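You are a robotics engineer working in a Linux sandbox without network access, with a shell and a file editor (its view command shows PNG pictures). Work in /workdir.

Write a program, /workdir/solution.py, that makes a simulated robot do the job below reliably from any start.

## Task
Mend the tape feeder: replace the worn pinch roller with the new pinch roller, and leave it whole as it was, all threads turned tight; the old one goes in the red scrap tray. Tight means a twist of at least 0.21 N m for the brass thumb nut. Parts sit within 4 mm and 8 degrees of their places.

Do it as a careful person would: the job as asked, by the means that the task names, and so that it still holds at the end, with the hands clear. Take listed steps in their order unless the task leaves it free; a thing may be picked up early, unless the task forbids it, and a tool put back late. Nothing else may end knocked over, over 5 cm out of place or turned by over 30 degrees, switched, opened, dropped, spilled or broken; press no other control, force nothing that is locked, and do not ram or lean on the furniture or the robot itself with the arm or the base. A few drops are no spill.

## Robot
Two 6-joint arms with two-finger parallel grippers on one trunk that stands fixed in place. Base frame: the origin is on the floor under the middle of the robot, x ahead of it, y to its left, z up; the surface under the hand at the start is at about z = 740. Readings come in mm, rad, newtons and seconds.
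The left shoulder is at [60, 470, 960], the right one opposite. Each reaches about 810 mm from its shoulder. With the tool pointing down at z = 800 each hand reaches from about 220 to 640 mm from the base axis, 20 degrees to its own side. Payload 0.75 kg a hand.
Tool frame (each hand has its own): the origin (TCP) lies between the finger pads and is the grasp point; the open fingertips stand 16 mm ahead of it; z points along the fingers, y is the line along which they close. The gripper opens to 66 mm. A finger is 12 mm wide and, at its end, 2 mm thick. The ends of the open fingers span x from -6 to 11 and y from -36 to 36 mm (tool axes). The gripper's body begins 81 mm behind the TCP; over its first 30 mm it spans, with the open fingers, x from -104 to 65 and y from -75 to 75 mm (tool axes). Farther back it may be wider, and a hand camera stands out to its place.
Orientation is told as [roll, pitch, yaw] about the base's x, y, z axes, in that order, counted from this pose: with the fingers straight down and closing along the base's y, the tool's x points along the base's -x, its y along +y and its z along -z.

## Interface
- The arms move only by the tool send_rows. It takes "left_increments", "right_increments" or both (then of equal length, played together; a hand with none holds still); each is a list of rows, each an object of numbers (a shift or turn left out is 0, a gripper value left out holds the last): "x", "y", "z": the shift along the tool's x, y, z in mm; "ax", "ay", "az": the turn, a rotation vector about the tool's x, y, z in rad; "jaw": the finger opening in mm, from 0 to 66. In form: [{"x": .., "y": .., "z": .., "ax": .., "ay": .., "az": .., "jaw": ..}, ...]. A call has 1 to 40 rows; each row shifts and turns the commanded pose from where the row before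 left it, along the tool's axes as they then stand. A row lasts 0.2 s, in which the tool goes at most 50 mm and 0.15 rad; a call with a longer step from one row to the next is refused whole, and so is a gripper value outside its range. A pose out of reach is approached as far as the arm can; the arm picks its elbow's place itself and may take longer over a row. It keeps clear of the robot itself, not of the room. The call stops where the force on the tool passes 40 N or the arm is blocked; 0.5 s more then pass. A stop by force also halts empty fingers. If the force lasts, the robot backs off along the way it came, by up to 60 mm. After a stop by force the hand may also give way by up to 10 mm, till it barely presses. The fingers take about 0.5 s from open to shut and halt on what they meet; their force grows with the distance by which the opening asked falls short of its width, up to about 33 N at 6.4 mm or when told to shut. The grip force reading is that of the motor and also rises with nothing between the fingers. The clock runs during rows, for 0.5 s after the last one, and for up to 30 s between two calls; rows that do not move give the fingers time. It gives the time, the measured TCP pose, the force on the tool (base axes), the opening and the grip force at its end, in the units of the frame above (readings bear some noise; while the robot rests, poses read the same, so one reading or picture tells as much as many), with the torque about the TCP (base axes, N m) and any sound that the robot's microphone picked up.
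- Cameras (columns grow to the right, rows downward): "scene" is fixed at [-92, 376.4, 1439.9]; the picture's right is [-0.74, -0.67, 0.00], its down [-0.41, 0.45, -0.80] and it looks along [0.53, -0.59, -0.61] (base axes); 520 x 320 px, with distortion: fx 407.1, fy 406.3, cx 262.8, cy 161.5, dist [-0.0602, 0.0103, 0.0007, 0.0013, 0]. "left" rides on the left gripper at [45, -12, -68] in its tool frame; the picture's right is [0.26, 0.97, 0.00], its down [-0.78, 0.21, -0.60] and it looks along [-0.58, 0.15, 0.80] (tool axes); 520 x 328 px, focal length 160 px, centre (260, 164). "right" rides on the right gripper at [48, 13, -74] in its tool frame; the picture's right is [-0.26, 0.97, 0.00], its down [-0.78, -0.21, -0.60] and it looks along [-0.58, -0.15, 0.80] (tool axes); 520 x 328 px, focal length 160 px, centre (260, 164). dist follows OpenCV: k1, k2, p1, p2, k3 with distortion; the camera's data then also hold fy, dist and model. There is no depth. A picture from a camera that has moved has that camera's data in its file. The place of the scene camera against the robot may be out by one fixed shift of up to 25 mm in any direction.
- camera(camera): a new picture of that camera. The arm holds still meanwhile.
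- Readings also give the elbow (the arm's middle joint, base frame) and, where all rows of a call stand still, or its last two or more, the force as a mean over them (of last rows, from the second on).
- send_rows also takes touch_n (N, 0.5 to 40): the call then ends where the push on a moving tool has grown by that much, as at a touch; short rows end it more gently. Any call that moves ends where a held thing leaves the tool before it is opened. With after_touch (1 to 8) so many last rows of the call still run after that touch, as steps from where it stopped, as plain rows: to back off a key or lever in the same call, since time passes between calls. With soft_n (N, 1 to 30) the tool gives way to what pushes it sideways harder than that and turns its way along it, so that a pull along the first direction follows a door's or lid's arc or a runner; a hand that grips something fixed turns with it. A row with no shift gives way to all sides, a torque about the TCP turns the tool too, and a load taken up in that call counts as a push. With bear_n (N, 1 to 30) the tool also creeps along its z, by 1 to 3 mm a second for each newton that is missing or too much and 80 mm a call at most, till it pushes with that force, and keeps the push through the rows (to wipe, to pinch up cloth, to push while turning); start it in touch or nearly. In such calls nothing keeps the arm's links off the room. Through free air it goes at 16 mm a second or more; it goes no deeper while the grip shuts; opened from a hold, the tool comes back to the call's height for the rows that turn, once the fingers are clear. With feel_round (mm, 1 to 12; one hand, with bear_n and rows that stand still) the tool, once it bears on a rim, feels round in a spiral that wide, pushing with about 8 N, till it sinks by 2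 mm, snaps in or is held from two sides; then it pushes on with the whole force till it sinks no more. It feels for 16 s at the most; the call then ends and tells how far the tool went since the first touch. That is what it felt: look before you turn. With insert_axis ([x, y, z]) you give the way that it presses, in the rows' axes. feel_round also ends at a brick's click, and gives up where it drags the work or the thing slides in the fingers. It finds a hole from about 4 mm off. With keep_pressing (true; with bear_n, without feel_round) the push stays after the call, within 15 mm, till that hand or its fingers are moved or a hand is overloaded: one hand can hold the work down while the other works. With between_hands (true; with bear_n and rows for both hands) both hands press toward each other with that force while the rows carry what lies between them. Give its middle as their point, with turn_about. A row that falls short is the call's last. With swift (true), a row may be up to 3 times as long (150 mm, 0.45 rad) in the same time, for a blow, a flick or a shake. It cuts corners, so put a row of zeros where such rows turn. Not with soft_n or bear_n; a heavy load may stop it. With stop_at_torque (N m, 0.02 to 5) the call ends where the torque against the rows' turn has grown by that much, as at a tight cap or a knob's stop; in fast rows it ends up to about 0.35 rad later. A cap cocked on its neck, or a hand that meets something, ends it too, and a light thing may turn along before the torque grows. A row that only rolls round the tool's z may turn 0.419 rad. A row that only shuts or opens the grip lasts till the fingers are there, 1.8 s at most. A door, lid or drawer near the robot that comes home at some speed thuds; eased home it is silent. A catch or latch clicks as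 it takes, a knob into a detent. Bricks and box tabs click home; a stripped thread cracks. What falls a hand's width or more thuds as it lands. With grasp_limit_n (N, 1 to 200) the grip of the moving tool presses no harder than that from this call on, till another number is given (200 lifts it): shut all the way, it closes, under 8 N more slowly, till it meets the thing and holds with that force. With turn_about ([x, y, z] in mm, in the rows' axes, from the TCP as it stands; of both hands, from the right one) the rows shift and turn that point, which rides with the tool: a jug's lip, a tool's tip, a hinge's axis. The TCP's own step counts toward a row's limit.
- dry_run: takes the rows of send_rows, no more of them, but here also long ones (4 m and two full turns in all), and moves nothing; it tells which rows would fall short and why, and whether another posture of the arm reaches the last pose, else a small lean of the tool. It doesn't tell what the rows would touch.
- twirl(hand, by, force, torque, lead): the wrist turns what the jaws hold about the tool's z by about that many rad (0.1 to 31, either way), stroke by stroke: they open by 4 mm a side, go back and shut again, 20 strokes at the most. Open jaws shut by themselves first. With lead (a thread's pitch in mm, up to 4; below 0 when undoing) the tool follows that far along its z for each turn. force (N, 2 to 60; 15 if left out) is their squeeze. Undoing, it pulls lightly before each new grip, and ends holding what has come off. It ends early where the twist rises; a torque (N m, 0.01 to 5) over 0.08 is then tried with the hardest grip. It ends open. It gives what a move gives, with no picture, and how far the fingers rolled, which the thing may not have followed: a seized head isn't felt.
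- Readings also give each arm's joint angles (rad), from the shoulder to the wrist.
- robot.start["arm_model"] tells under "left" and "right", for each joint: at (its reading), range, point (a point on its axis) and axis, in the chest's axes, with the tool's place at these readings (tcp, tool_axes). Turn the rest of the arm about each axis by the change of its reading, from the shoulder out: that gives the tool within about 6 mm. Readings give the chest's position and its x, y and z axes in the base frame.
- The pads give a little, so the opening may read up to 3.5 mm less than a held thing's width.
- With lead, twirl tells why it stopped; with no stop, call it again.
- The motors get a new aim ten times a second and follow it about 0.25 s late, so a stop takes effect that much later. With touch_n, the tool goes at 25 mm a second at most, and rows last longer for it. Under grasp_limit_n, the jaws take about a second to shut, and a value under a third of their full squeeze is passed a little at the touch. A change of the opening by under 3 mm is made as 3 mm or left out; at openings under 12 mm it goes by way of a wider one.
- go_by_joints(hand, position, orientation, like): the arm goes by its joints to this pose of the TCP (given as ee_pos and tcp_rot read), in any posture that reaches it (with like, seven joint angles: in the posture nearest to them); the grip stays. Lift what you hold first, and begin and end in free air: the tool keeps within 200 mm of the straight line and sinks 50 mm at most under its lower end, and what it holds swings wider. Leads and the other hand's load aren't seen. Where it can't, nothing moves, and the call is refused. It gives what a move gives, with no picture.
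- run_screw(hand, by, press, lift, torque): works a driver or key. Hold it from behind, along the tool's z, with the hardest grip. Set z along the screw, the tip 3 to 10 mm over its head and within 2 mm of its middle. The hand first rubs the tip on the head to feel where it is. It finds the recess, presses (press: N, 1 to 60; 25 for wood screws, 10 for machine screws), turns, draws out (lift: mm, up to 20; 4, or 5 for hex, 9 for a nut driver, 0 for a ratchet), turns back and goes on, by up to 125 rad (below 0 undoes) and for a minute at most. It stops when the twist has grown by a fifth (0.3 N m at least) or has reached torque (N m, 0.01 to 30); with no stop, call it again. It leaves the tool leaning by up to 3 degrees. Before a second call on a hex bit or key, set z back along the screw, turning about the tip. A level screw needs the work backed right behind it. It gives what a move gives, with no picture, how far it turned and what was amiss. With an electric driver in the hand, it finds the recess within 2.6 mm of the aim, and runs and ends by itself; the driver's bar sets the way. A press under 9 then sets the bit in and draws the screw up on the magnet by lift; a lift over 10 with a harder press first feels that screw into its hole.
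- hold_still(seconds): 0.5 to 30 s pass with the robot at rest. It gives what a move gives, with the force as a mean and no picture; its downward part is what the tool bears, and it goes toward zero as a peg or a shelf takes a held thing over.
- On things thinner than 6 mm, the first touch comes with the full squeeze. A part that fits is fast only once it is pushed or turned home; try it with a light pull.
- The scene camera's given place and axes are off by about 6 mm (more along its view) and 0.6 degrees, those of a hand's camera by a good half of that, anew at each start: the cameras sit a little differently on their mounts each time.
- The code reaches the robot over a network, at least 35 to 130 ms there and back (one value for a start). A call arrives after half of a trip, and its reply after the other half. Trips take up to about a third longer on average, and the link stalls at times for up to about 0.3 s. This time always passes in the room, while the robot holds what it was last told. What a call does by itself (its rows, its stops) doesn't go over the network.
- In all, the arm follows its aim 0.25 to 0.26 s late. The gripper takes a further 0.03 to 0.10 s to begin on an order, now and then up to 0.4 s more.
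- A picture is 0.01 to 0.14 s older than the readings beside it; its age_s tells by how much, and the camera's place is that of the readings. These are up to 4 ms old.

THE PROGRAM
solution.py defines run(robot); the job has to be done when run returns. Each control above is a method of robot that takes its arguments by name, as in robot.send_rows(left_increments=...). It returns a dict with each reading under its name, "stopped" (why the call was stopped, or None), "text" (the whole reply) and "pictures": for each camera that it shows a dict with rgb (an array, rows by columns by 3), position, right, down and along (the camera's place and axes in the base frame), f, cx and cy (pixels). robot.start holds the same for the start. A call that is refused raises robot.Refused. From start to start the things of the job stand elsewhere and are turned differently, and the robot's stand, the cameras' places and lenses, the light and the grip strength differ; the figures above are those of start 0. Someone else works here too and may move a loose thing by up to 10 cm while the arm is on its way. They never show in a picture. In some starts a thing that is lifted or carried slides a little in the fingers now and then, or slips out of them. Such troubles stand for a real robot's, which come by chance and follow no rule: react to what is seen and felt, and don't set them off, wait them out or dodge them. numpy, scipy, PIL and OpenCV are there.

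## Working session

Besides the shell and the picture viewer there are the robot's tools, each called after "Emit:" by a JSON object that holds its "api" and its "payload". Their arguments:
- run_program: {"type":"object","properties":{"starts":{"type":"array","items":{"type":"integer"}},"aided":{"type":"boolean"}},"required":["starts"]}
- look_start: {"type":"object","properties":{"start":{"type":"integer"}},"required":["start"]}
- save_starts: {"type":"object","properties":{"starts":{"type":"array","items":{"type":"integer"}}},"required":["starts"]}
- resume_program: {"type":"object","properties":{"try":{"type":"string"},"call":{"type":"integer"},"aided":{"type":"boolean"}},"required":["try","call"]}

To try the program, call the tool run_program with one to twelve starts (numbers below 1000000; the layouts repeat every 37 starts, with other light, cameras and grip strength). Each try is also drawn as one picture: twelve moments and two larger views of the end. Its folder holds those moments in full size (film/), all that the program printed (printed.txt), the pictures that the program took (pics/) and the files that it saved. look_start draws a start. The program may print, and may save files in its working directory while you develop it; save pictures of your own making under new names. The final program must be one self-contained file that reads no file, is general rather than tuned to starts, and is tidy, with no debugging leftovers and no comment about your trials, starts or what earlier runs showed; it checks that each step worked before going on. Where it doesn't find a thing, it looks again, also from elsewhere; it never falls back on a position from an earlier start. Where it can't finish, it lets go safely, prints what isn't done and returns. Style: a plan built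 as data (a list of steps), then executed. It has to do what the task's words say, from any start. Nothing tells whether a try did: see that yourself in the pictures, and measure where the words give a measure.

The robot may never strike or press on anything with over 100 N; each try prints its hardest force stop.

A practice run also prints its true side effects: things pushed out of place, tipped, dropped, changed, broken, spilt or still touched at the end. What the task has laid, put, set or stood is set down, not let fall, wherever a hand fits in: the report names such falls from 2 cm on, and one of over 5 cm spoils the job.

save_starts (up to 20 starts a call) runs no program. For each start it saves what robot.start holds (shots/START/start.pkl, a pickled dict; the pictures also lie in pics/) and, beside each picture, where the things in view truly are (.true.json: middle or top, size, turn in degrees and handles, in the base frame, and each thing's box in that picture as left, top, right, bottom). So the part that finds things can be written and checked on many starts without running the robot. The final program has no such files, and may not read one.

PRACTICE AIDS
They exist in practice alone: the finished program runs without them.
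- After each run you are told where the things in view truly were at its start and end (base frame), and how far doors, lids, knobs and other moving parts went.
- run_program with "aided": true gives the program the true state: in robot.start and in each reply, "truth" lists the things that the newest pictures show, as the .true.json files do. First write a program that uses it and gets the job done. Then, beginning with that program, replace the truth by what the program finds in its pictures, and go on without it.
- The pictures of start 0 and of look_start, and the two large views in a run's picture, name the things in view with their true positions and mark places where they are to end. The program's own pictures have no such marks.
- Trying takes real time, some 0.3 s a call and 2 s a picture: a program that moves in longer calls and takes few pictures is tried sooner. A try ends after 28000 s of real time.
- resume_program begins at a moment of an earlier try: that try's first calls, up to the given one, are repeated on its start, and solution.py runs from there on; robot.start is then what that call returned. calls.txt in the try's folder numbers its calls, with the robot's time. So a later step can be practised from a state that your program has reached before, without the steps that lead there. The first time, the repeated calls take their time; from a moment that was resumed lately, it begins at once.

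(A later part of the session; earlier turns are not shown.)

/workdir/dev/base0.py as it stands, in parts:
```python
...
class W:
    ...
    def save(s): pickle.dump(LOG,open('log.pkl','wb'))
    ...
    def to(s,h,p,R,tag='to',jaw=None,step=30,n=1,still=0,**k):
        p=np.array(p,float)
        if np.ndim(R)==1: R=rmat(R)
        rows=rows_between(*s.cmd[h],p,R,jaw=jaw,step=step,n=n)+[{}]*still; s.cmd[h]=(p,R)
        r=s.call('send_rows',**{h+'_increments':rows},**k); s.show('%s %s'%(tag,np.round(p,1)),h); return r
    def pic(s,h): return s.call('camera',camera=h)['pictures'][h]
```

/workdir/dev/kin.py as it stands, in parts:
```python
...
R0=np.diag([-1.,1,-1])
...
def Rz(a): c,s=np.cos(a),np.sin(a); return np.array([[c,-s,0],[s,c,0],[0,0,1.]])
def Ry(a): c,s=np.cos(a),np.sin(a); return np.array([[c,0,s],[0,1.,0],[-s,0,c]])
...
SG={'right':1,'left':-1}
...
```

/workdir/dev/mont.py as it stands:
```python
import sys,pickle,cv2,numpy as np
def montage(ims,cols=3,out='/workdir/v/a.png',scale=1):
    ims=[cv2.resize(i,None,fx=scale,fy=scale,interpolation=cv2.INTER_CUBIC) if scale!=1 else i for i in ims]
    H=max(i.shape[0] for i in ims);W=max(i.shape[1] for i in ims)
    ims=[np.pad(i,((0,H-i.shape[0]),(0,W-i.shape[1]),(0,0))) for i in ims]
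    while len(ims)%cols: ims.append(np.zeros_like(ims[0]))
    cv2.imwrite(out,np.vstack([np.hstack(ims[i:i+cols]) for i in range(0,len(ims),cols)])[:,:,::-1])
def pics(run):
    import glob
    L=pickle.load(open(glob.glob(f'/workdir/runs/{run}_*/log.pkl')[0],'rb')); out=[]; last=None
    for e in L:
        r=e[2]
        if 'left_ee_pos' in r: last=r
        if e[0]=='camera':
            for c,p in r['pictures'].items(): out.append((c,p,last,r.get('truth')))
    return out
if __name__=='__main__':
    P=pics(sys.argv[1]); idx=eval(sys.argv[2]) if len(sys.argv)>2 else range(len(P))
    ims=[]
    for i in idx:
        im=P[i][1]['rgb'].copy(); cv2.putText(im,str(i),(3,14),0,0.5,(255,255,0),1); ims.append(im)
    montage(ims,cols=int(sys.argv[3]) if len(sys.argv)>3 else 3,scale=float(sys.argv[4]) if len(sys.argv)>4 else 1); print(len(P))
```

View /workdir/v/a.png

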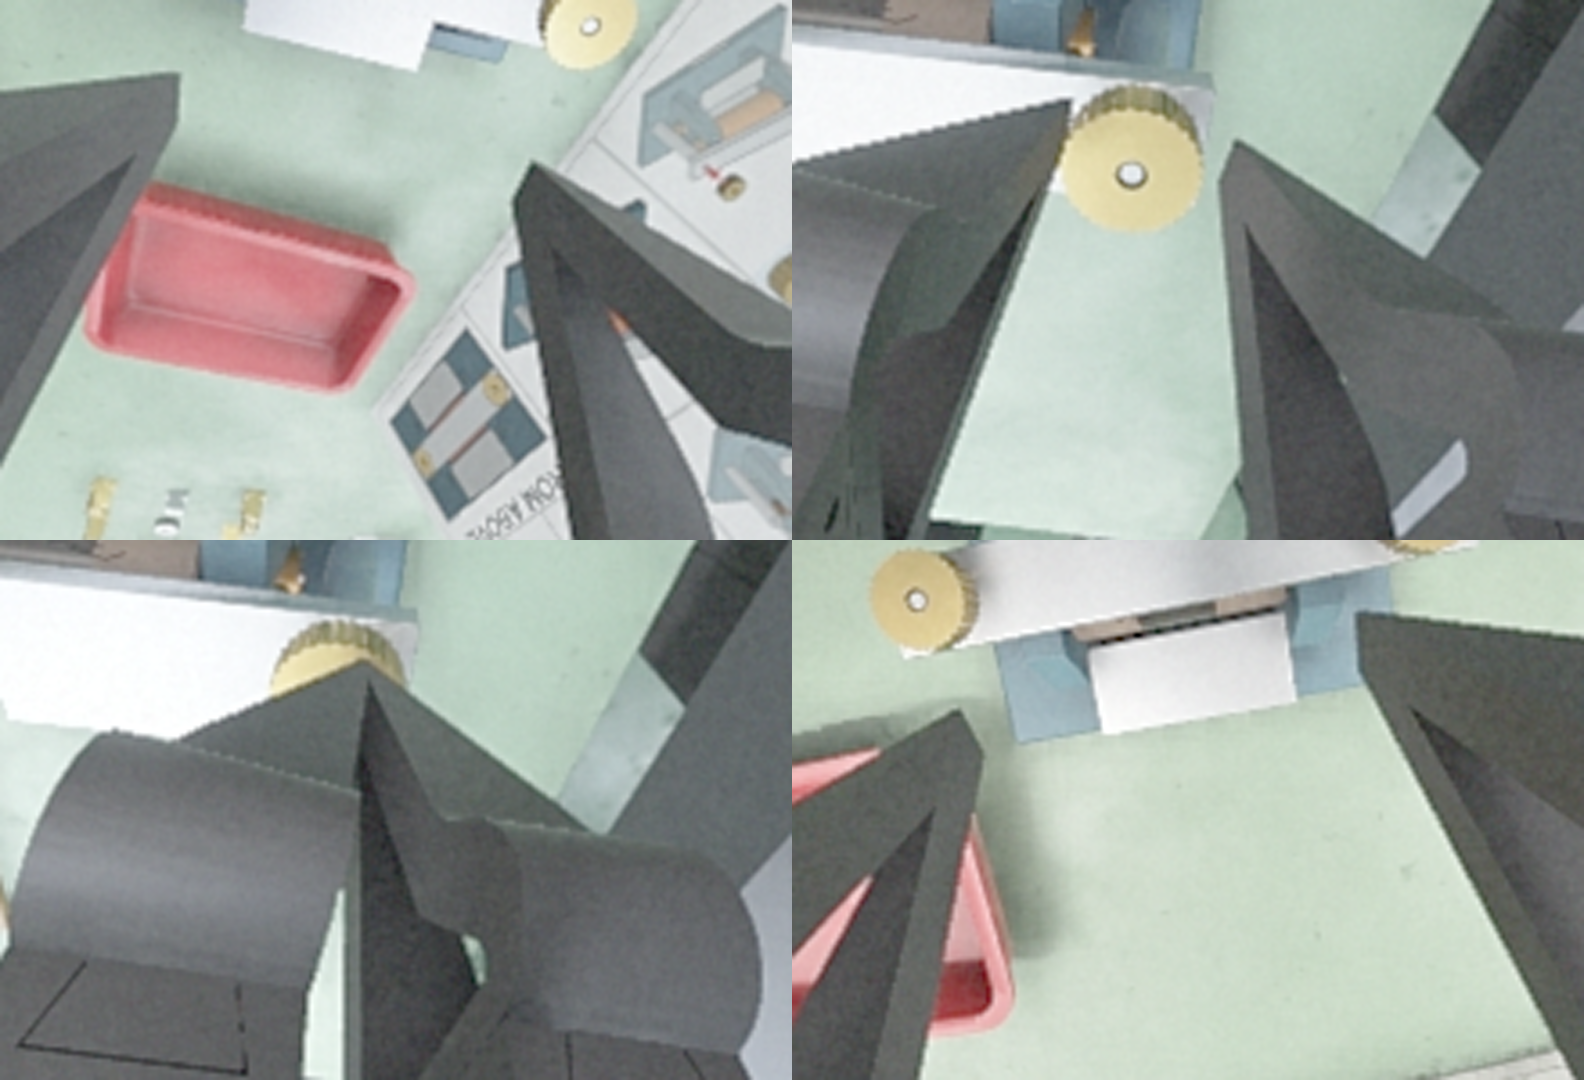

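```bash
cd /workdir; cat dev/kin.py dev/base0.py > solution.py; cat >> solution.py <<'EOF'
def run(robot):
    w=W(robot)
    try:
        f=[t for t in robot.start['truth'] if t['name']=='tape feeder frame'][0]; c=np.array(f['centre'])
        for h in SG: w.to(h,[300,-400*SG[h],1030],[0,0,0])
        for h in SG:
            s=SG[h]; sh=np.array([60,-470*s]); d=c[:2]-sh; D=np.linalg.norm(d); a=np.arctan2(d[1],d[0])
            R=Rz(a)@Ry(0.35)@R0
            p=np.r_[sh+Rz(a)[:2,0]*min(D-110,400),930]
            w.to(h,p,R)
            for j in (66,46,28,12,66):
                w.to(h,p,R,jaw=j,still=3); w.pic(h)
            if D<620:
                c2=np.r_[sh+d*min(1,560/D),915]
                for yaw in (0,1.2,2.4,-1.2,-2.4):
                    w.to(h,c2+Rz(a+yaw)@[10,0,0],[0,0,a],n=2) if yaw==-1.2 else None
                    w.to(h,c2+Rz(a+yaw)@[10,0,0],[0,0,a+yaw]); w.pic(h)
                w.to(h,c2,[0,0,a])
                for back,t,z in ((60,0.5,900),(150,0.2,880),(200,0,980),(150,0.7,880)):
                    w.to(h,np.r_[c[:2]-d/D*back,z],Rz(a)@Ry(-t)@R0); w.pic(h)
            w.to(h,[300,-400*s,1030],[0,0,0])
        w.pic('scene')
    finally: w.save()
EOF
```

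```text
(no output)
```

Emit:
{"api": "run_program", "payload": {"starts": [0,3,15,16,18,22], "aided": true}}

```text
start 0: the program ran to its end; ended at 90 s after 67 calls; force stops 0; side effects: none; picture: runs/005_start0/film.png
truly, at the start (base frame, mm): tape feeder frame middle [369.0, -23.0, 794.0], turned -175.0 degrees; drive roller middle [369.0, -23.0, 772.0], turned -175.0 degrees; new pinch roller middle [561.0, 120.0, 758.0], turned 80.0 degrees; pressure bridge middle [369.0, -23.0, 826.0], turned -175.0 degrees; brass thumb nut middle [438.0, -16.0, 843.0], turned -175.0 degrees; brass thumb nut middle [299.0, -30.0, 843.0], turned -175.0 degrees; worn pinch roller middle [369.0, -23.0, 806.0], turned -175.0 degrees; red scrap tray top [378.0, -266.0, 744.0], turned -1.0 degrees; roller rest middle [475.0, 150.0, 755.0], turned -90.0 degrees; red scrap tray middle [378.0, -266.0, 760.0], turned -1.0 degrees; leaflet middle [620.0, -196.0, 873.0], turned -92.0 degrees
truly, at the end (base frame, mm): tape feeder frame middle [369.0, -23.0, 794.0], turned -175.0 degrees; drive roller middle [369.0, -23.0, 772.0], turned -175.0 degrees; new pinch roller middle [561.0, 120.0, 758.0], turned 80.0 degrees; pressure bridge middle [369.0, -23.0, 826.0], turned -175.0 degrees; brass thumb nut middle [438.0, -16.0, 843.0], turned -175.0 degrees; brass thumb nut middle [299.0, -30.0, 843.0], turned -175.0 degrees; worn pinch roller middle [369.0, -23.0, 806.0], turned -175.0 degrees; red scrap tray top [378.0, -266.0, 744.0], turned -1.0 degrees; red scrap tray middle [378.0, -266.0, 760.0], turned -1.0 degrees; square sign block middle [305.0, -620.0, 755.0], turned -104.0 degrees; aluminium spacer middle [380.0, -620.0, 751.0],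 turned -85.0 degrees; cotton word block middle [460.0, -615.0, 755.0], turned -84.0 degrees; size letter block middle [305.0, -700.0, 755.0], turned -10.0 degrees; roller rest middle [475.0, 150.0, 755.0], turned -90.0 degrees; thumb nut middle [380.0, -700.0, 745.0], turned 0.0 degrees; leaflet middle [620.0, -196.0, 873.0], turned -92.0 degrees
.0, -0.7] [-0.15, -0.14, 0.0] op 65.9 0.1 
to [272.4 131.1 930. ] 52.1 [272.4, 130.9, 933.6] [0.0, 0.339, -1.005] lag [ 1 11 -2 -2  3 -5] F [-3.6, 7.0, -0.9] [-0.2, -0.06, 0.0] op 46.1 0.1 
to [272.4 131.1 930. ] 53.7 [272.6, 130.8, 933.7] [0.0, 0.339, -1.007] lag [ 1 10 -1 -1  2 -3] F [-4.0, 6.9, -0.2] [-0.2, -0.04, 0.02] op 28.1 0.0 
to [272.4 131.1 930. ] 55.4 [272.6, 130.5, 933.7] [0.0, 0.339, -1.007] lag [ 0  9  0 -1  1 -4] F [-4.0, 6.3, -0.4] [-0.19, -0.11, -0.06] op 11.9 0.0 
to [272.4 131.1 930. ] 58.1 [272.5, 130.7, 934.1] [0.0, 0.34, -1.007] lag [ 0 10  1 -1  0 -4] F [-2.2, 2.3, -1.0] [-0.22, -0.05, 0.04] op 65.5 0.1 
to [362.7 -13.  915. ] 60.1 [360.6, -13.4, 919.2] [-0.004, -0.005, -1.007] lag [-2 12 -9 -4  2 -6] F [-7.5, 13.7, -2.8] [-0.2, -0.09, 0.01] op 65.5 0.1 
to [367.2  -2.6 915. ] 62.8 [366.1, -3.7, 901.2] [0.023, 0.008, 0.182] lag [ -3 -34  19   1  -9   4] F [7.3, -12.1, 0.8] [0.06, -0.05, -0.01] op 65.5 0.1 
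to [359.2   5.3 915. ] 65.7 [360.1, 6.2, 897.7] [0.021, -0.023, 1.386] lag [  2 -39  14   1  -6   5] F [7.0, -10.6, 0.2] [0.07, 0.01, -0.05] op 65.5 0.1 
to [351.4 -12.5 915. ] 70.4 [353.1, -12.4, 919.1] [0.0, -0.004, -1.003] lag [  3   0  13   0 -10  -5] F [-7.3, 14.3, -1.5] [-0.17, -0.1, -0.04] op 65.5 0.1 
to [351.4 -12.5 915. ] 73.2 [352.6, -12.8, 918.8] [0.003, 0.0, -2.208] lag [  1  -2  17   1 -12  -2] F [-4.1, 7.8, -1.3] [-0.13, 0.02, 0.01] op 65.5 0.1 
to [347.8  -1.8 915. ] 75.8 [346.6, -2.8, 897.9] [-0.024, -0.026, 2.873] lag [ -3 -46  28   0 -17  -3] F [8.7, -15.7, 0.1] [0.16, 0.02, 0.03] op 65.5 0.1 
to [357.4  -4.5 915. ] 80.5 [356.4, -5.6, 915.5] [0.004, -0.002, -1.017] lag [-4  0  2  4  0  2] F [-6.9, 10.8, -2.6] [-0.18, -0.03, -0.04] op 65.5 0.1 
to [337.1  27.8 900. ] 82.1 [337.8, 26.9, 887.4] [0.003, -0.47, -1.014] lag [ -1 -34  18   3 -14  -1] F [6.0, -7.9, -2.1] [0.09, 0.11, 0.07] op 65.5 0.0 
to [289.3 104.1 880. ] 83.6 [291.4, 103.1, 871.8] [0.003, -0.192, -1.009] lag [  1 -24   5   4  10  -4] F [4.2, -6.4, -2.9] [-0.12, -0.16, -0.02] op 65.5 0.0 
to [262.8 146.5 980. ] 85.0 [264.0, 146.5, 968.1] [0.002, 0.017, -1.009] lag [  2 -23 -11   2  17  -1] F [0.4, -0.9, -3.8] [-0.12, -0.15, -0.02] op 65.5 0.0 
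to [289.3 104.1 880. ] 87.2 [290.2, 100.4, 888.4] [0.0, -0.716, -1.009] lag [ -5  14  10  66  -8 -71] F [0.5, -1.1, 3.2] [0.17, 0.11, 0.05] op 65.5 0.0 
to [ 300.  400. 1030.] 90.3 [298.9, 398.3, 1024.4] [-0.012, 0.011, -0.007] lag [  4  -5 -15 -15  12  13] F [-0.2, 0.3, -3.8] [-0.12, -0.08, 0.04] op 65.5 0.1

start 3: the program ran to its end; ended at 93 s after 67 calls; force stops 0; side effects: none; picture: runs/005_start3/film.png
truly, at the start (base frame, mm): tape feeder frame middle [402.0, -46.0, 794.0], turned -93.0 degrees; drive roller middle [402.0, -46.0, 772.0], turned -93.0 degrees; new pinch roller middle [330.0, 147.0, 758.0], turned 177.0 degrees; pressure bridge middle [402.0, -46.0, 826.0], turned -93.0 degrees; brass thumb nut middle [405.0, 24.0, 843.0], turned -93.0 degrees; brass thumb nut middle [399.0, -116.0, 843.0], turned -93.0 degrees; worn pinch roller middle [402.0, -46.0, 806.0], turned -93.0 degrees; red scrap tray top [465.0, -320.0, 744.0], turned -90.0 degrees; roller rest middle [475.0, 200.0, 755.0], turned -90.0 degrees; red scrap tray middle [465.0, -320.0, 760.0], turned -90.0 degrees; leaflet middle [692.0, -82.0, 873.0], turned -93.0 degrees
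truly, at the end (base frame, mm): tape feeder frame middle [402.0, -46.0, 794.0], turned -93.0 degrees; drive roller middle [402.0, -46.0, 772.0], turned -93.0 degrees; new pinch roller middle [330.0, 147.0, 758.0], turned 177.0 degrees; pressure bridge middle [402.0, -46.0, 826.0], turned -93.0 degrees; brass thumb nut middle [405.0, 24.0, 843.0], turned -93.0 degrees; brass thumb nut middle [399.0, -116.0, 843.0], turned -93.0 degrees; worn pinch roller middle [402.0, -46.0, 806.0], turned -93.0 degrees; red scrap tray top [465.0, -320.0, 744.0], turned -90.0 degrees; square sign block middle [305.0, -570.0, 755.0], turned -104.0 degrees; red scrap tray middle [465.0, -320.0, 760.0], turned -90.0 degrees; aluminium spacer middle [380.0, -570.0, 751.0], turned -85.0 degrees; cotton word block middle [460.0, -565.0, 755.0], turned -84.0 degrees; size letter block middle [305.0, -650.0, 755.0], turned -10.0 degrees; roller rest middle [475.0, 200.0, 755.0], turned -90.0 degrees; thumb nut middle [380.0, -650.0, 745.0], turned 0.0 degrees; wash tub block middle [455.0, -650.0, 755.0], turned -82.0 degrees
 F [-3.0, 5.3, 0.5] [-0.1, 0.01, 0.01] op 65.9 0.1 
to [281.  136.6 930. ] 54.3 [281.1, 137.5, 935.0] [0.0, 0.335, -0.984] lag [ 2 18 -8  0  5  0] F [-2.6, 4.1, 0.2] [-0.08, 0.01, 0.01] op 45.9 0.0 
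to [281.  136.6 930. ] 56.1 [280.8, 137.2, 934.6] [-0.002, 0.339, -0.984] lag [ 1 14 -5 -2  1  0] F [-4.0, 7.4, -0.7] [-0.13, -0.15, -0.03] op 28.1 0.0 
to [281.  136.6 930. ] 57.8 [281.0, 137.1, 934.7] [-0.002, 0.339, -0.986] lag [ 1 14 -3 -1  1  2] F [-3.1, 6.0, -0.9] [-0.22, -0.07, 0.01] op 11.8 0.1 
to [281.  136.6 930. ] 60.4 [281.1, 136.9, 934.9] [-0.002, 0.337, -0.984] lag [ 2 15 -4 -2  2  0] F [-1.8, 2.4, -1.3] [-0.15, -0.11, -0.02] op 65.9 0.1 
to [374.9  -5.1 915. ] 62.3 [374.5, -4.4, 919.2] [0.0, -0.005, -0.982] lag [ 0 12 -9  0  2 -3] F [-6.9, 11.5, -1.9] [-0.17, -0.09, 0.02] op 65.9 0.2 
to [379.1   5.3 915. ] 65.0 [376.5, 4.9, 897.7] [0.026, 0.013, 0.206] lag [ -4 -32   2  -2   1   5] F [3.0, -5.3, -2.1] [-0.1, -0.05, -0.02] op 65.9 0.0 
to [370.9  13.1 915. ] 67.8 [370.6, 13.9, 900.2] [0.025, -0.023, 1.409] lag [  1 -38  20  -2 -16   6] F [9.5, -12.9, 0.6] [0.17, 0.14, -0.03] op 65.9 0.1 
to [363.6  -5.  915. ] 72.5 [364.5, -4.7, 920.1] [-0.002, -0.007, -0.977] lag [ 2  7  3 -2 -4 -6] F [-7.4, 11.8, -2.0] [-0.05, -0.12, 0.02] op 65.9 0.0 
to [363.6  -5.  915. ] 75.1 [364.0, -5.7, 918.7] [0.004, -0.004, -2.18] lag [ 1  1 10 -2 -6 -5] F [-4.2, 6.6, -0.9] [0.03, -0.06, 0.01] op 65.9 0.0 
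to [359.7   5.6 915. ] 77.8 [358.3, 5.4, 899.8] [-0.021, -0.019, 2.901] lag [ -3 -33  10   2  -6  -6] F [8.7, -12.5, 1.2] [0.17, 0.1, -0.01] op 65.9 0.1 
to [369.4   3.2 915. ] 82.5 [367.1, 2.2, 919.8] [0.002, -0.007, -0.993] lag [-5 11 -5  2  1  2] F [-7.5, 12.9, -1.4] [-0.07, -0.05, 0.01] op 65.9 0.0 
to [368.9   4.  900. ] 84.2 [367.3, 4.5, 887.2] [0.0, -0.468, -0.988] lag [ -2 -27  11  -1 -15   1] F [5.6, -8.0, -2.2] [0.05, 0.11, 0.01] op 65.9 0.0 
to [319.1  79.  880. ] 85.7 [319.6, 77.6, 871.0] [0.0, -0.189, -0.988] lag [ -1 -24   7   0   6   2] F [4.5, -6.5, -2.2] [-0.12, -0.16, 0.0] op 65.9 0.1 
to [291.5 120.7 980. ] 87.3 [291.1, 121.6, 969.8] [0.0, 0.019, -0.986] lag [  0 -16 -11   0   9   1] F [0.8, -1.6, -5.3] [-0.14, -0.15, -0.04] op 65.9 0.1 
to [319.1  79.  880. ] 89.4 [319.6, 76.7, 890.3] [-0.002, -0.712, -0.984] lag [ -2  20   9   2 -17  -5] F [1.0, -0.4, 2.7] [0.03, 0.05, -0.02] op 65.9 0.1 
to [ 300.  400. 1030.] 92.5 [298.4, 398.2, 1024.1] [-0.021, 0.016, -0.003] lag [ 11  -5 -16 -25  11  17] F [2.1, -0.5, -3.4] [-0.13, -0.14, 0.02] op 65.9 0.0

start 15: the program ran to its end; ended at 88 s after 67 calls; force stops 0; side effects: none; picture: runs/005_start15/film.png
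truly, at the start (base frame, mm): tape feeder frame middle [362.0, -9.0, 794.0], turned -96.0 degrees; drive roller middle [362.0, -9.0, 772.0], turned -96.0 degrees; new pinch roller middle [363.0, 124.0, 758.0], turned -177.0 degrees; pressure bridge middle [362.0, -9.0, 826.0], turned -96.0 degrees; brass thumb nut middle [369.0, 60.0, 843.0], turned -96.0 degrees; brass thumb nut middle [354.0, -79.0, 843.0], turned -96.0 degrees; worn pinch roller middle [362.0, -9.0, 806.0], turned -96.0 degrees; red scrap tray top [465.0, -320.0, 744.0], turned -90.0 degrees; roller rest middle [363.0, 254.0, 755.0], turned -88.0 degrees; red scrap tray middle [465.0, -320.0, 760.0], turned -90.0 degrees; leaflet middle [680.0, 1.0, 873.0], turned -82.0 degrees
truly, at the end (base frame, mm): tape feeder frame middle [362.0, -9.0, 794.0], turned -96.0 degrees; drive roller middle [362.0, -9.0, 772.0], turned -96.0 degrees; new pinch roller middle [363.0, 124.0, 758.0], turned -177.0 degrees; pressure bridge middle [362.0, -9.0, 826.0], turned -96.0 degrees; brass thumb nut middle [369.0, 60.0, 843.0], turned -96.0 degrees; brass thumb nut middle [354.0, -79.0, 843.0], turned -96.0 degrees; worn pinch roller middle [362.0, -9.0, 806.0], turned -96.0 degrees; red scrap tray top [465.0, -320.0, 744.0], turned -90.0 degrees; roller rest middle [363.0, 254.0, 755.0], turned -88.0 degrees; square sign block middle [305.0, -570.0, 755.0], turned -104.0 degrees; red scrap tray middle [465.0, -320.0, 760.0], turned -90.0 degrees; aluminium spacer middle [380.0, -570.0, 751.0], turned -85.0 degrees; cotton word block middle [460.0, -565.0, 755.0], turned -84.0 degrees; size letter block middle [305.0, -650.0, 755.0], turned -10.0 degrees; thumb nut middle [380.0, -650.0, 745.0], turned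 0.0 degrees
 7.5, -0.7] [-0.16, -0.07, 0.01] op 66.0 0.1 
to [273.3 131.6 930. ] 52.5 [273.7, 132.2, 932.5] [0.002, 0.342, -1.01] lag [ 0  9 -4  3  3  2] F [-2.5, 5.0, -1.0] [-0.17, -0.03, -0.01] op 46.0 0.1 
to [273.3 131.6 930. ] 54.1 [273.7, 131.9, 932.4] [0.003, 0.342, -1.01] lag [-1  8 -3  3  3  1] F [-2.0, 4.6, -0.4] [-0.16, -0.03, 0.0] op 28.0 0.0 
to [273.3 131.6 930. ] 55.8 [273.7, 131.7, 932.5] [0.003, 0.342, -1.01] lag [-1  8 -2  3  2  1] F [-3.3, 5.6, -0.5] [-0.18, -0.04, -0.02] op 12.0 0.1 
to [273.3 131.6 930. ] 57.4 [273.8, 131.6, 932.5] [0.004, 0.341, -1.011] lag [-1  8 -2  4  3  2] F [-1.8, 5.9, -0.5] [-0.16, -0.03, -0.01] op 66.0 0.0 
to [364.  -12.2 915. ] 59.2 [361.7, -8.4, 917.5] [0.004, 0.002, -1.01] lag [ -1  28 -45   4  15   1] F [-7.9, 12.4, -1.7] [0.04, 0.02, 0.01] op 66.0 0.2 
to [368.5  -1.8 915. ] 61.8 [368.0, -2.8, 905.5] [0.016, 0.007, 0.181] lag [ -2 -27  19   0  -9   9] F [7.9, -12.5, 1.5] [0.21, 0.08, -0.01] op 66.0 0.1 
to [360.4   6.1 915. ] 64.5 [361.7, 7.3, 899.3] [0.019, -0.021, 1.389] lag [  3 -35  12   1  -5   5] F [9.2, -14.3, 0.2] [0.16, 0.04, -0.04] op 66.0 0.0 
to [352.7 -11.7 915. ] 69.1 [354.8, -10.6, 917.9] [0.002, -0.003, -0.998] lag [ 3  3  4  2 -4 -7] F [-5.8, 9.6, -0.4] [0.01, -0.06, -0.01] op 66.0 0.1 
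to [352.7 -11.7 915. ] 71.9 [353.8, -11.2, 914.0] [0.002, 0.004, -2.206] lag [ 1  0 -3  4  3 -2] F [-2.1, 3.4, -0.9] [-0.12, -0.09, 0.02] op 66.0 0.0 
to [349.   -1.1 915. ] 74.5 [348.4, -1.6, 900.5] [-0.023, -0.014, 2.88] lag [ -4 -34  15   7  -6  -9] F [8.7, -14.5, 0.1] [0.11, 0.09, 0.03] op 66.0 0.0 
to [358.7  -3.7 915. ] 79.1 [357.2, -4.9, 917.8] [0.004, 0.0, -1.021] lag [ -5  -1  11   4 -10   8] F [-1.6, 2.4, 0.2] [0.09, 0.06, -0.05] op 66.0 0.0 
to [330.   41.8 900. ] 80.7 [329.1, 40.9, 890.3] [0.0, -0.475, -1.01] lag [ -3 -25  12   1 -12  -1] F [3.9, -7.5, -0.9] [0.1, 0.02, -0.01] op 66.0 0.0 
to [282.  117.9 880. ] 82.2 [283.6, 116.0, 874.8] [0.005, -0.195, -1.011] lag [ -1 -19   8   7   6  -3] F [4.6, -5.5, -2.3] [-0.15, -0.07, -0.01] op 66.0 0.1 
to [255.3 160.2 980. ] 83.6 [255.8, 160.6, 969.4] [0.005, 0.016, -1.007] lag [ -1 -19 -12   5  16  -4] F [0.3, -0.1, -3.6] [-0.11, -0.09, -0.01] op 66.0 0.0 
to [282.  117.9 880. ] 85.5 [283.2, 114.9, 888.2] [0.004, -0.712, -1.014] lag [ -2  15  11  30 -14 -27] F [0.8, -0.3, 3.1] [0.02, 0.04, 0.0] op 66.0 0.1 
to [ 300.  400. 1030.] 88.3 [297.5, 399.5, 1029.4] [-0.016, 0.0, -0.009] lag [  8  10 -11 -16   5  18] F [-2.9, 0.6, -3.8] [-0.06, -0.1, -0.03] op 66.0 0.2

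start 16: the program ran to its end; ended at 91 s after 67 calls; force stops 0; side effects: none; picture: runs/005_start16/film.png
truly, at the start (base frame, mm): tape feeder frame middle [344.0, -7.0, 794.0], turned -86.0 degrees; drive roller middle [344.0, -7.0, 772.0], turned -86.0 degrees; new pinch roller middle [549.0, 226.0, 758.0], turned 81.0 degrees; pressure bridge middle [344.0, -7.0, 826.0], turned -86.0 degrees; brass thumb nut middle [339.0, 63.0, 843.0], turned -86.0 degrees; brass thumb nut middle [349.0, -77.0, 843.0], turned -86.0 degrees; worn pinch roller middle [344.0, -7.0, 806.0], turned -86.0 degrees; red scrap tray top [465.0, -270.0, 744.0], turned -90.0 degrees; roller rest middle [475.0, 250.0, 755.0], turned -90.0 degrees; red scrap tray middle [465.0, -270.0, 760.0], turned -90.0 degrees; leaflet middle [711.0, -71.0, 873.0], turned -94.0 degrees
truly, at the end (base frame, mm): tape feeder frame middle [344.0, -7.0, 794.0], turned -86.0 degrees; drive roller middle [344.0, -7.0, 772.0], turned -86.0 degrees; new pinch roller middle [549.0, 226.0, 758.0], turned 81.0 degrees; pressure bridge middle [344.0, -7.0, 826.0], turned -86.0 degrees; brass thumb nut middle [339.0, 63.0, 843.0], turned -86.0 degrees; brass thumb nut middle [349.0, -77.0, 843.0], turned -86.0 degrees; worn pinch roller middle [344.0, -7.0, 806.0], turned -86.0 degrees; red scrap tray top [465.0, -270.0, 744.0], turned -90.0 degrees; square sign block middle [305.0, -520.0, 755.0], turned -104.0 degrees; aluminium spacer middle [380.0, -520.0, 751.0], turned -85.0 degrees; cotton word block middle [460.0, -515.0, 755.0], turned -84.0 degrees; size letter block middle [305.0, -600.0, 755.0], turned -10.0 degrees; red scrap tray middle [465.0, -270.0, 760.0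], turned -90.0 degrees; thumb nut middle [380.0, -600.0, 745.0], turned 0.0 degrees; roller rest middle [475.0, 250.0, 755.0], turned -90.0 degrees
] op 66.0 0.1 
to [264.6 126.3 930. ] 53.2 [264.1, 127.6, 931.3] [0.009, 0.342, -1.026] lag [ -2  11 -12   6   9  -9] F [-5.2, 8.8, -2.0] [-0.14, -0.04, -0.01] op 46.0 0.0 
to [264.6 126.3 930. ] 54.9 [264.1, 127.3, 931.4] [0.007, 0.342, -1.026] lag [ -2  11 -11   4   8  -9] F [-2.0, 2.0, -0.4] [0.13, 0.02, 0.05] op 28.1 0.0 
to [264.6 126.3 930. ] 56.5 [264.3, 127.1, 931.5] [0.007, 0.342, -1.026] lag [-2 10 -9  4  7 -9] F [-4.2, 7.1, -1.2] [-0.17, -0.07, 0.04] op 12.0 0.1 
to [264.6 126.3 930. ] 59.3 [264.5, 126.8, 931.0] [0.007, 0.338, -1.028] lag [ -2  11 -11   4  13  -7] F [3.3, -3.9, 2.4] [0.17, 0.15, 0.01] op 66.0 0.0 
to [349.1 -15.6 915. ] 61.1 [348.9, -13.8, 917.9] [0.005, -0.002, -1.031] lag [  0  13 -15   5   4  -3] F [-9.4, 14.7, -3.0] [-0.12, -0.17, 0.01] op 66.0 0.1 
to [353.9  -5.3 915. ] 63.8 [353.6, -5.1, 900.3] [0.023, 0.007, 0.156] lag [ -1 -30   6   2   0   9] F [5.4, -8.4, -0.8] [-0.04, -0.07, -0.01] op 66.0 0.1 
to [346.    2.8 915. ] 66.5 [347.1, 3.9, 899.6] [0.016, -0.023, 1.367] lag [  1 -33  10   4  -4   0] F [8.9, -14.2, 0.2] [0.14, 0.15, 0.03] op 66.0 0.0 
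to [337.8 -14.9 915. ] 71.2 [339.9, -13.7, 917.3] [0.003, 0.0, -1.023] lag [ 3  0  7  3 -8 -8] F [-7.0, 14.5, -3.7] [-0.19, -0.11, -0.01] op 66.0 0.1 
to [337.8 -14.9 915. ] 73.9 [339.2, -14.1, 914.0] [0.002, 0.005, -2.223] lag [  1   0  -3   5   3 -10] F [2.3, -4.2, 1.1] [0.13, 0.13, 0.04] op 66.0 0.0 
to [334.4  -4.1 915. ] 76.6 [334.7, -5.3, 899.2] [-0.021, -0.016, 2.855] lag [ -2 -40  20   4  -7  -8] F [5.8, -11.0, -1.5] [-0.18, -0.18, -0.02] op 66.0 0.1 
to [344.  -7. 915.] 81.3 [343.1, -5.9, 914.8] [0.007, 0.0, -1.04] lag [ -3   8 -15   7   7   3] F [-7.4, 10.8, -2.6] [0.1, 0.03, -0.05] op 66.0 0.0 
to [313.3  44.6 900. ] 82.9 [313.6, 43.8, 890.9] [0.002, -0.475, -1.037] lag [ -1 -26  15   2 -13   1] F [4.5, -8.3, -1.4] [0.11, 0.05, -0.02] op 66.0 0.1 
to [267.3 121.9 880. ] 84.4 [269.2, 119.6, 875.1] [0.003, -0.199, -1.033] lag [  0 -18   7   5  10  -4] F [3.6, -6.9, -1.9] [-0.21, -0.14, 0.01] op 66.0 0.0 
to [241.7 164.8 980. ] 85.9 [241.6, 165.9, 970.2] [0.004, 0.014, -1.032] lag [ -1 -15 -16   4  17  -4] F [0.2, 2.0, -4.4] [-0.18, -0.04, -0.02] op 66.0 0.0 
to [267.3 121.9 880. ] 87.7 [270.1, 120.8, 887.9] [0.004, -0.71, -1.032] lag [  3  17  10  67 -17 -66] F [0.2, -2.4, 2.5] [0.1, 0.05, -0.01] op 66.0 0.1 
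to [ 300.  400. 1030.] 90.6 [295.9, 399.2, 1028.1] [-0.018, -0.006, -0.007] lag [  5  19 -22 -16  14  14] F [-5.2, 2.4, -4.9] [-0.12, -0.16, -0.01] op 66.0 0.1

start 18: the program ran to its end; ended at 92 s after 67 calls; force stops 0; side effects: none; picture: runs/005_start18/film.png
truly, at the start (base frame, mm): tape feeder frame middle [358.0, -7.0, 794.0], turned -99.0 degrees; drive roller middle [358.0, -7.0, 772.0], turned -99.0 degrees; new pinch roller middle [511.0, -25.0, 758.0], turned 48.0 degrees; pressure bridge middle [358.0, -7.0, 826.0], turned -99.0 degrees; brass thumb nut middle [369.0, 63.0, 843.0], turned -99.0 degrees; brass thumb nut middle [346.0, -76.0, 843.0], turned -99.0 degrees; worn pinch roller middle [358.0, -7.0, 806.0], turned -99.0 degrees; red scrap tray top [465.0, -320.0, 744.0], turned -90.0 degrees; roller rest middle [475.0, 200.0, 755.0], turned -90.0 degrees; red scrap tray middle [465.0, -320.0, 760.0], turned -90.0 degrees; leaflet middle [700.0, -87.0, 873.0], turned -93.0 degrees
truly, at the end (base frame, mm): tape feeder frame middle [358.0, -7.0, 794.0], turned -99.0 degrees; drive roller middle [358.0, -7.0, 772.0], turned -99.0 degrees; new pinch roller middle [511.0, -25.0, 758.0], turned 48.0 degrees; pressure bridge middle [358.0, -7.0, 826.0], turned -99.0 degrees; brass thumb nut middle [369.0, 63.0, 843.0], turned -99.0 degrees; brass thumb nut middle [346.0, -76.0, 843.0], turned -99.0 degrees; worn pinch roller middle [358.0, -7.0, 806.0], turned -99.0 degrees; red scrap tray top [465.0, -320.0, 744.0], turned -90.0 degrees; square sign block middle [305.0, -570.0, 755.0], turned -104.0 degrees; red scrap tray middle [465.0, -320.0, 760.0], turned -90.0 degrees; aluminium spacer middle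 [380.0, -570.0, 751.0], turned -85.0 degrees; cotton word block middle [460.0, -565.0, 755.0], turned -84.0 degrees; size letter block middle [305.0, -650.0, 755.0], turned -10.0 degrees; roller rest middle [475.0, 200.0, 755.0], turned -90.0 degrees; thumb nut middle [380.0, -650.0, 745.0], turned 0.0 degrees; wash tub block middle [455.0, -650.0, 755.0], turned -82.0 degrees
  7  3  4  4 -3] F [-5.0, 6.7, -0.3] [-0.14, -0.11, 0.02] op 66.0 0.0 
to [271.9 130.8 930. ] 54.5 [275.4, 130.3, 932.7] [0.003, 0.339, -1.009] lag [5 3 7 4 1 2] F [-4.4, 7.4, -1.0] [-0.19, -0.11, 0.02] op 46.0 0.0 
to [271.9 130.8 930. ] 56.3 [275.3, 130.6, 933.0] [0.003, 0.342, -1.009] lag [ 5  2  9  4 -3  2] F [-4.3, 6.1, -0.5] [-0.17, -0.13, 0.03] op 28.1 0.0 
to [271.9 130.8 930. ] 58.0 [275.4, 130.2, 932.6] [0.003, 0.34, -1.009] lag [5 2 8 3 0 2] F [-0.3, 0.3, 2.1] [0.18, 0.08, 0.0] op 12.0 0.1 
to [271.9 130.8 930. ] 60.0 [275.2, 130.5, 932.6] [0.002, 0.342, -1.009] lag [ 5  2  8  3 -2  2] F [-0.9, 1.2, 1.7] [0.23, 0.06, 0.0] op 65.8 0.0 
to [362.  -13.4 915. ] 61.9 [361.6, -11.0, 919.9] [0.002, -0.005, -1.011] lag [  1  23 -26   2   9   0] F [-7.7, 12.8, -1.6] [-0.1, -0.11, 0.0] op 65.8 0.1 
to [366.5  -3.1 915. ] 64.7 [364.9, -3.4, 901.3] [0.024, 0.007, 0.176] lag [ -4 -29   9   3  -5   8] F [8.5, -13.4, 1.2] [0.06, 0.07, -0.01] op 65.8 0.0 
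to [358.5   4.9 915. ] 67.4 [358.4, 6.7, 897.9] [0.021, -0.026, 1.386] lag [  1 -34   5   3  -5   2] F [7.0, -11.1, -1.3] [0.03, 0.03, -0.01] op 65.8 0.0 
to [350.7 -12.9 915. ] 72.2 [351.7, -12.3, 919.4] [0.003, -0.005, -1.007] lag [ 1  7  2  3 -4 -4] F [-0.9, 2.0, 1.5] [0.13, 0.07, 0.03] op 65.8 0.1 
to [350.7 -12.9 915. ] 74.8 [351.7, -13.6, 919.6] [0.007, -0.002, -2.211] lag [ 1  2 11  1 -6 -1] F [-2.8, 4.4, 0.3] [0.04, -0.02, -0.01] op 65.8 0.0 
to [347.1  -2.3 915. ] 77.6 [346.0, -2.1, 898.4] [-0.021, -0.022, 2.875] lag [ -2 -35  10   0  -5  -6] F [7.7, -14.5, 0.2] [0.12, 0.05, 0.02] op 65.8 0.1 
to [356.7  -4.9 915. ] 82.3 [355.1, -4.7, 916.1] [0.0, 0.0, -1.024] lag [-2  6 -8  0  2  9] F [-1.1, 2.1, 0.2] [0.14, 0.06, -0.03] op 65.8 0.0 
to [326.2  43.9 900. ] 84.0 [325.9, 44.1, 890.1] [0.002, -0.47, -1.012] lag [ -1 -26  13   5 -18  -6] F [4.9, -7.1, -3.0] [0.1, 0.04, -0.01] op 65.8 0.0 
to [278.5 120.2 880. ] 85.5 [280.9, 116.9, 874.4] [0.002, -0.19, -1.014] lag [  0 -26  18   2  -2   0] F [2.9, -7.3, -3.5] [-0.14, -0.11, 0.0] op 65.8 0.0 
to [252.  162.6 980. ] 87.1 [250.8, 164.5, 971.4] [0.0, 0.017, -1.014] lag [  0 -11 -16   0  10   1] F [0.4, -0.4, -4.2] [-0.13, -0.12, -0.04] op 65.8 0.0 
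to [278.5 120.2 880. ] 89.1 [279.7, 119.2, 889.3] [0.003, -0.715, -1.012] lag [ -1  23   4  74 -12 -74] F [0.0, -1.4, 3.7] [0.13, 0.09, 0.04] op 65.8 0.0 
to [ 300.  400. 1030.] 92.1 [296.7, 398.2, 1024.2] [-0.019, -0.002, -0.005] lag [  4  12 -29 -18  25  11] F [-2.5, 0.4, -3.6] [-0.11, -0.13, 0.05] op 65.8 0.0

start 22: the program ran to its end; ended at 93 s after 67 calls; force stops 0; side effects: none; picture: runs/005_start22/film.png
truly, at the start (base frame, mm): tape feeder frame middle [327.0, 61.0, 794.0], turned -99.0 degrees; drive roller middle [327.0, 61.0, 772.0], turned -99.0 degrees; new pinch roller middle [545.0, 59.0, 758.0], turned 57.0 degrees; pressure bridge middle [327.0, 61.0, 826.0], turned -99.0 degrees; brass thumb nut middle [338.0, 130.0, 843.0], turned -99.0 degrees; brass thumb nut middle [317.0, -8.0, 843.0], turned -99.0 degrees; worn pinch roller middle [327.0, 61.0, 806.0], turned -99.0 degrees; red scrap tray top [424.0, -181.0, 744.0], turned -147.0 degrees; red scrap tray middle [424.0, -181.0, 760.0], turned -147.0 degrees; roller rest middle [475.0, 200.0, 755.0], turned -90.0 degrees; leaflet middle [717.0, -51.0, 873.0], turned -89.0 degrees
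truly, at the end (base frame, mm): tape feeder frame middle [327.0, 61.0, 794.0], turned -99.0 degrees; drive roller middle [327.0, 61.0, 772.0], turned -99.0 degrees; new pinch roller middle [545.0, 59.0, 758.0], turned 57.0 degrees; pressure bridge middle [327.0, 61.0, 826.0], turned -99.0 degrees; brass thumb nut middle [338.0, 130.0, 843.0], turned -99.0 degrees; brass thumb nut middle [317.0, -8.0, 843.0], turned -99.0 degrees; worn pinch roller middle [327.0, 61.0, 806.0], turned -99.0 degrees; red scrap tray top [424.0, -181.0, 744.0], turned -147.0 degrees; square sign block middle [305.0, -570.0, 755.0], turned -104.0 degrees; aluminium spacer middle [380.0, -570.0, 751.0], turned -85.0 degrees; cotton word block middle [460.0, -565.0, 755.0], turned -84.0 degrees; red scrap tray middle [424.0, -181.0, 760.0], turned -147.0 degrees; size letter block middle [305.0, -650.0, 755.0], turned -10.0 degrees; roller rest middle [475.0, 200.0, 755.0], turned -90.0 degrees; thumb nut middle [380.0, -650.0, 745.0], turned 0.0 degrees; wash tub block middle [455.0, -650.0, 755.0], turned -82.0 degrees
2, -0.4] [-0.19, -0.11, -0.03] op 66.1 0.1 
to [266.9 153.1 930. ] 55.6 [268.4, 156.0, 931.1] [0.004, 0.347, -0.99] lag [ 5  8 -8  5  3  2] F [-4.6, 6.8, -1.8] [-0.2, -0.06, 0.01] op 46.1 0.0 
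to [266.9 153.1 930. ] 57.3 [268.6, 155.8, 931.2] [0.004, 0.347, -0.99] lag [ 5  7 -7  5  2  3] F [-1.8, 4.4, -0.1] [0.02, 0.1, 0.0] op 28.1 0.1 
to [266.9 153.1 930. ] 59.1 [268.9, 155.8, 931.3] [0.006, 0.345, -0.99] lag [ 5  8 -7  7  4  2] F [-2.8, 2.9, -0.2] [-0.02, 0.09, 0.01] op 12.1 0.0 
to [266.9 153.1 930. ] 61.4 [269.2, 155.7, 931.4] [0.006, 0.345, -0.99] lag [ 5  8 -6  7  3  3] F [-1.7, 1.6, -0.7] [-0.13, -0.05, 0.01] op 66.1 0.0 
to [332.5  52.6 915. ] 63.2 [332.0, 55.1, 918.1] [0.004, 0.012, -0.99] lag [  0   2   6   4 -21  -3] F [-5.4, 8.2, -0.8] [0.2, 0.09, -0.02] op 66.1 0.1 
to [336.8  63.1 915. ] 65.9 [335.8, 62.4, 906.0] [0.019, 0.005, 0.199] lag [ -4 -22   7   3  -4   4] F [5.1, -7.7, 0.0] [0.23, 0.11, -0.02] op 66.1 0.0 
to [328.6  70.9 915. ] 68.8 [329.2, 71.3, 902.3] [0.017, -0.023, 1.407] lag [  0 -32  10   4  -6  -1] F [5.3, -8.4, -0.5] [0.1, 0.03, 0.02] op 66.1 0.1 
to [321.2  52.9 915. ] 73.5 [322.4, 54.5, 916.3] [0.005, 0.0, -0.979] lag [  2   4  -2   5  -2 -13] F [-5.0, 9.6, -2.2] [-0.17, -0.09, 0.02] op 66.1 0.1 
to [321.2  52.9 915. ] 76.4 [322.4, 54.1, 916.4] [0.003, 0.005, -2.184] lag [ 1  3 -1  6 -2 -9] F [-4.7, 8.8, -1.4] [-0.12, -0.05, 0.01] op 66.1 0.0 
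to [317.3  63.5 915. ] 79.1 [316.9, 62.3, 902.0] [-0.021, -0.014, 2.897] lag [ -4 -33  10   6  -2 -12] F [5.8, -9.1, 0.0] [0.15, 0.17, 0.06] op 66.1 0.0 
to [327.  61. 915.] 83.8 [326.2, 61.9, 911.7] [0.007, 0.009, -0.999] lag [-3 -5 -3  7 -1  1] F [-5.1, 8.5, -1.7] [-0.18, -0.18, -0.05] op 66.1 0.1 
to [294.2 111.2 900. ] 85.5 [295.0, 110.0, 893.3] [0.005, -0.473, -0.997] lag [ -2 -26  19   8 -20  -5] F [3.3, -6.5, -1.5] [0.14, 0.02, -0.09] op 66.1 0.1 
to [245.  186.6 880. ] 87.0 [247.5, 183.6, 878.1] [0.004, -0.201, -0.995] lag [ -1 -15  11   6   5  -3] F [3.0, -5.1, -2.9] [-0.22, -0.05, 0.06] op 66.1 0.0 
to [217.7 228.5 980. ] 88.5 [218.1, 229.2, 972.7] [0.003, 0.012, -0.997] lag [  1 -14 -11   3  13   4] F [-0.2, -0.6, -4.0] [-0.14, -0.09, 0.0] op 66.1 0.1 
to [245.  186.6 880. ] 90.5 [247.2, 185.3, 888.4] [0.002, -0.71, -0.993] lag [    4    23    11 -3234     7 -3046] F [1.8, 0.4, 3.1] [0.08, 0.06, 0.01] op 66.1 0.0 
to [ 300.  400. 1030.] 93.2 [296.6, 395.7, 1027.9] [-0.014, -0.005, -0.01] lag [-11  12 -17 -12  14   1] F [-4.4, 1.0, -3.5] [-0.08, -0.12, -0.01] op 66.1 0.0
```

```bash
cd /workdir; ls runs; python3 dev/mont.py 006 "range(0,29,2)"
```

```text
003_start0
004_start11
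005_start0
005_start15
005_start16
005_start18
005_start22
005_start3Traceback (most recent call last):
  File "/workdir/dev/mont.py", line 18, in <module>
    P=pics(sys.argv[1]); idx=eval(sys.argv[2]) if len(sys.argv)>2 else range(len(P))
  File "/workdir/dev/mont.py", line 10, in pics
    L=pickle.load(open(glob.glob(f'/workdir/runs/{run}_*/log.pkl')[0],'rb')); out=[]; last=None
                       ~~~~~~~~~~~~~~~~~~~~~~~~~~~~~~~~~~~~~~~~~~~^^^
IndexError: list index out of range
```

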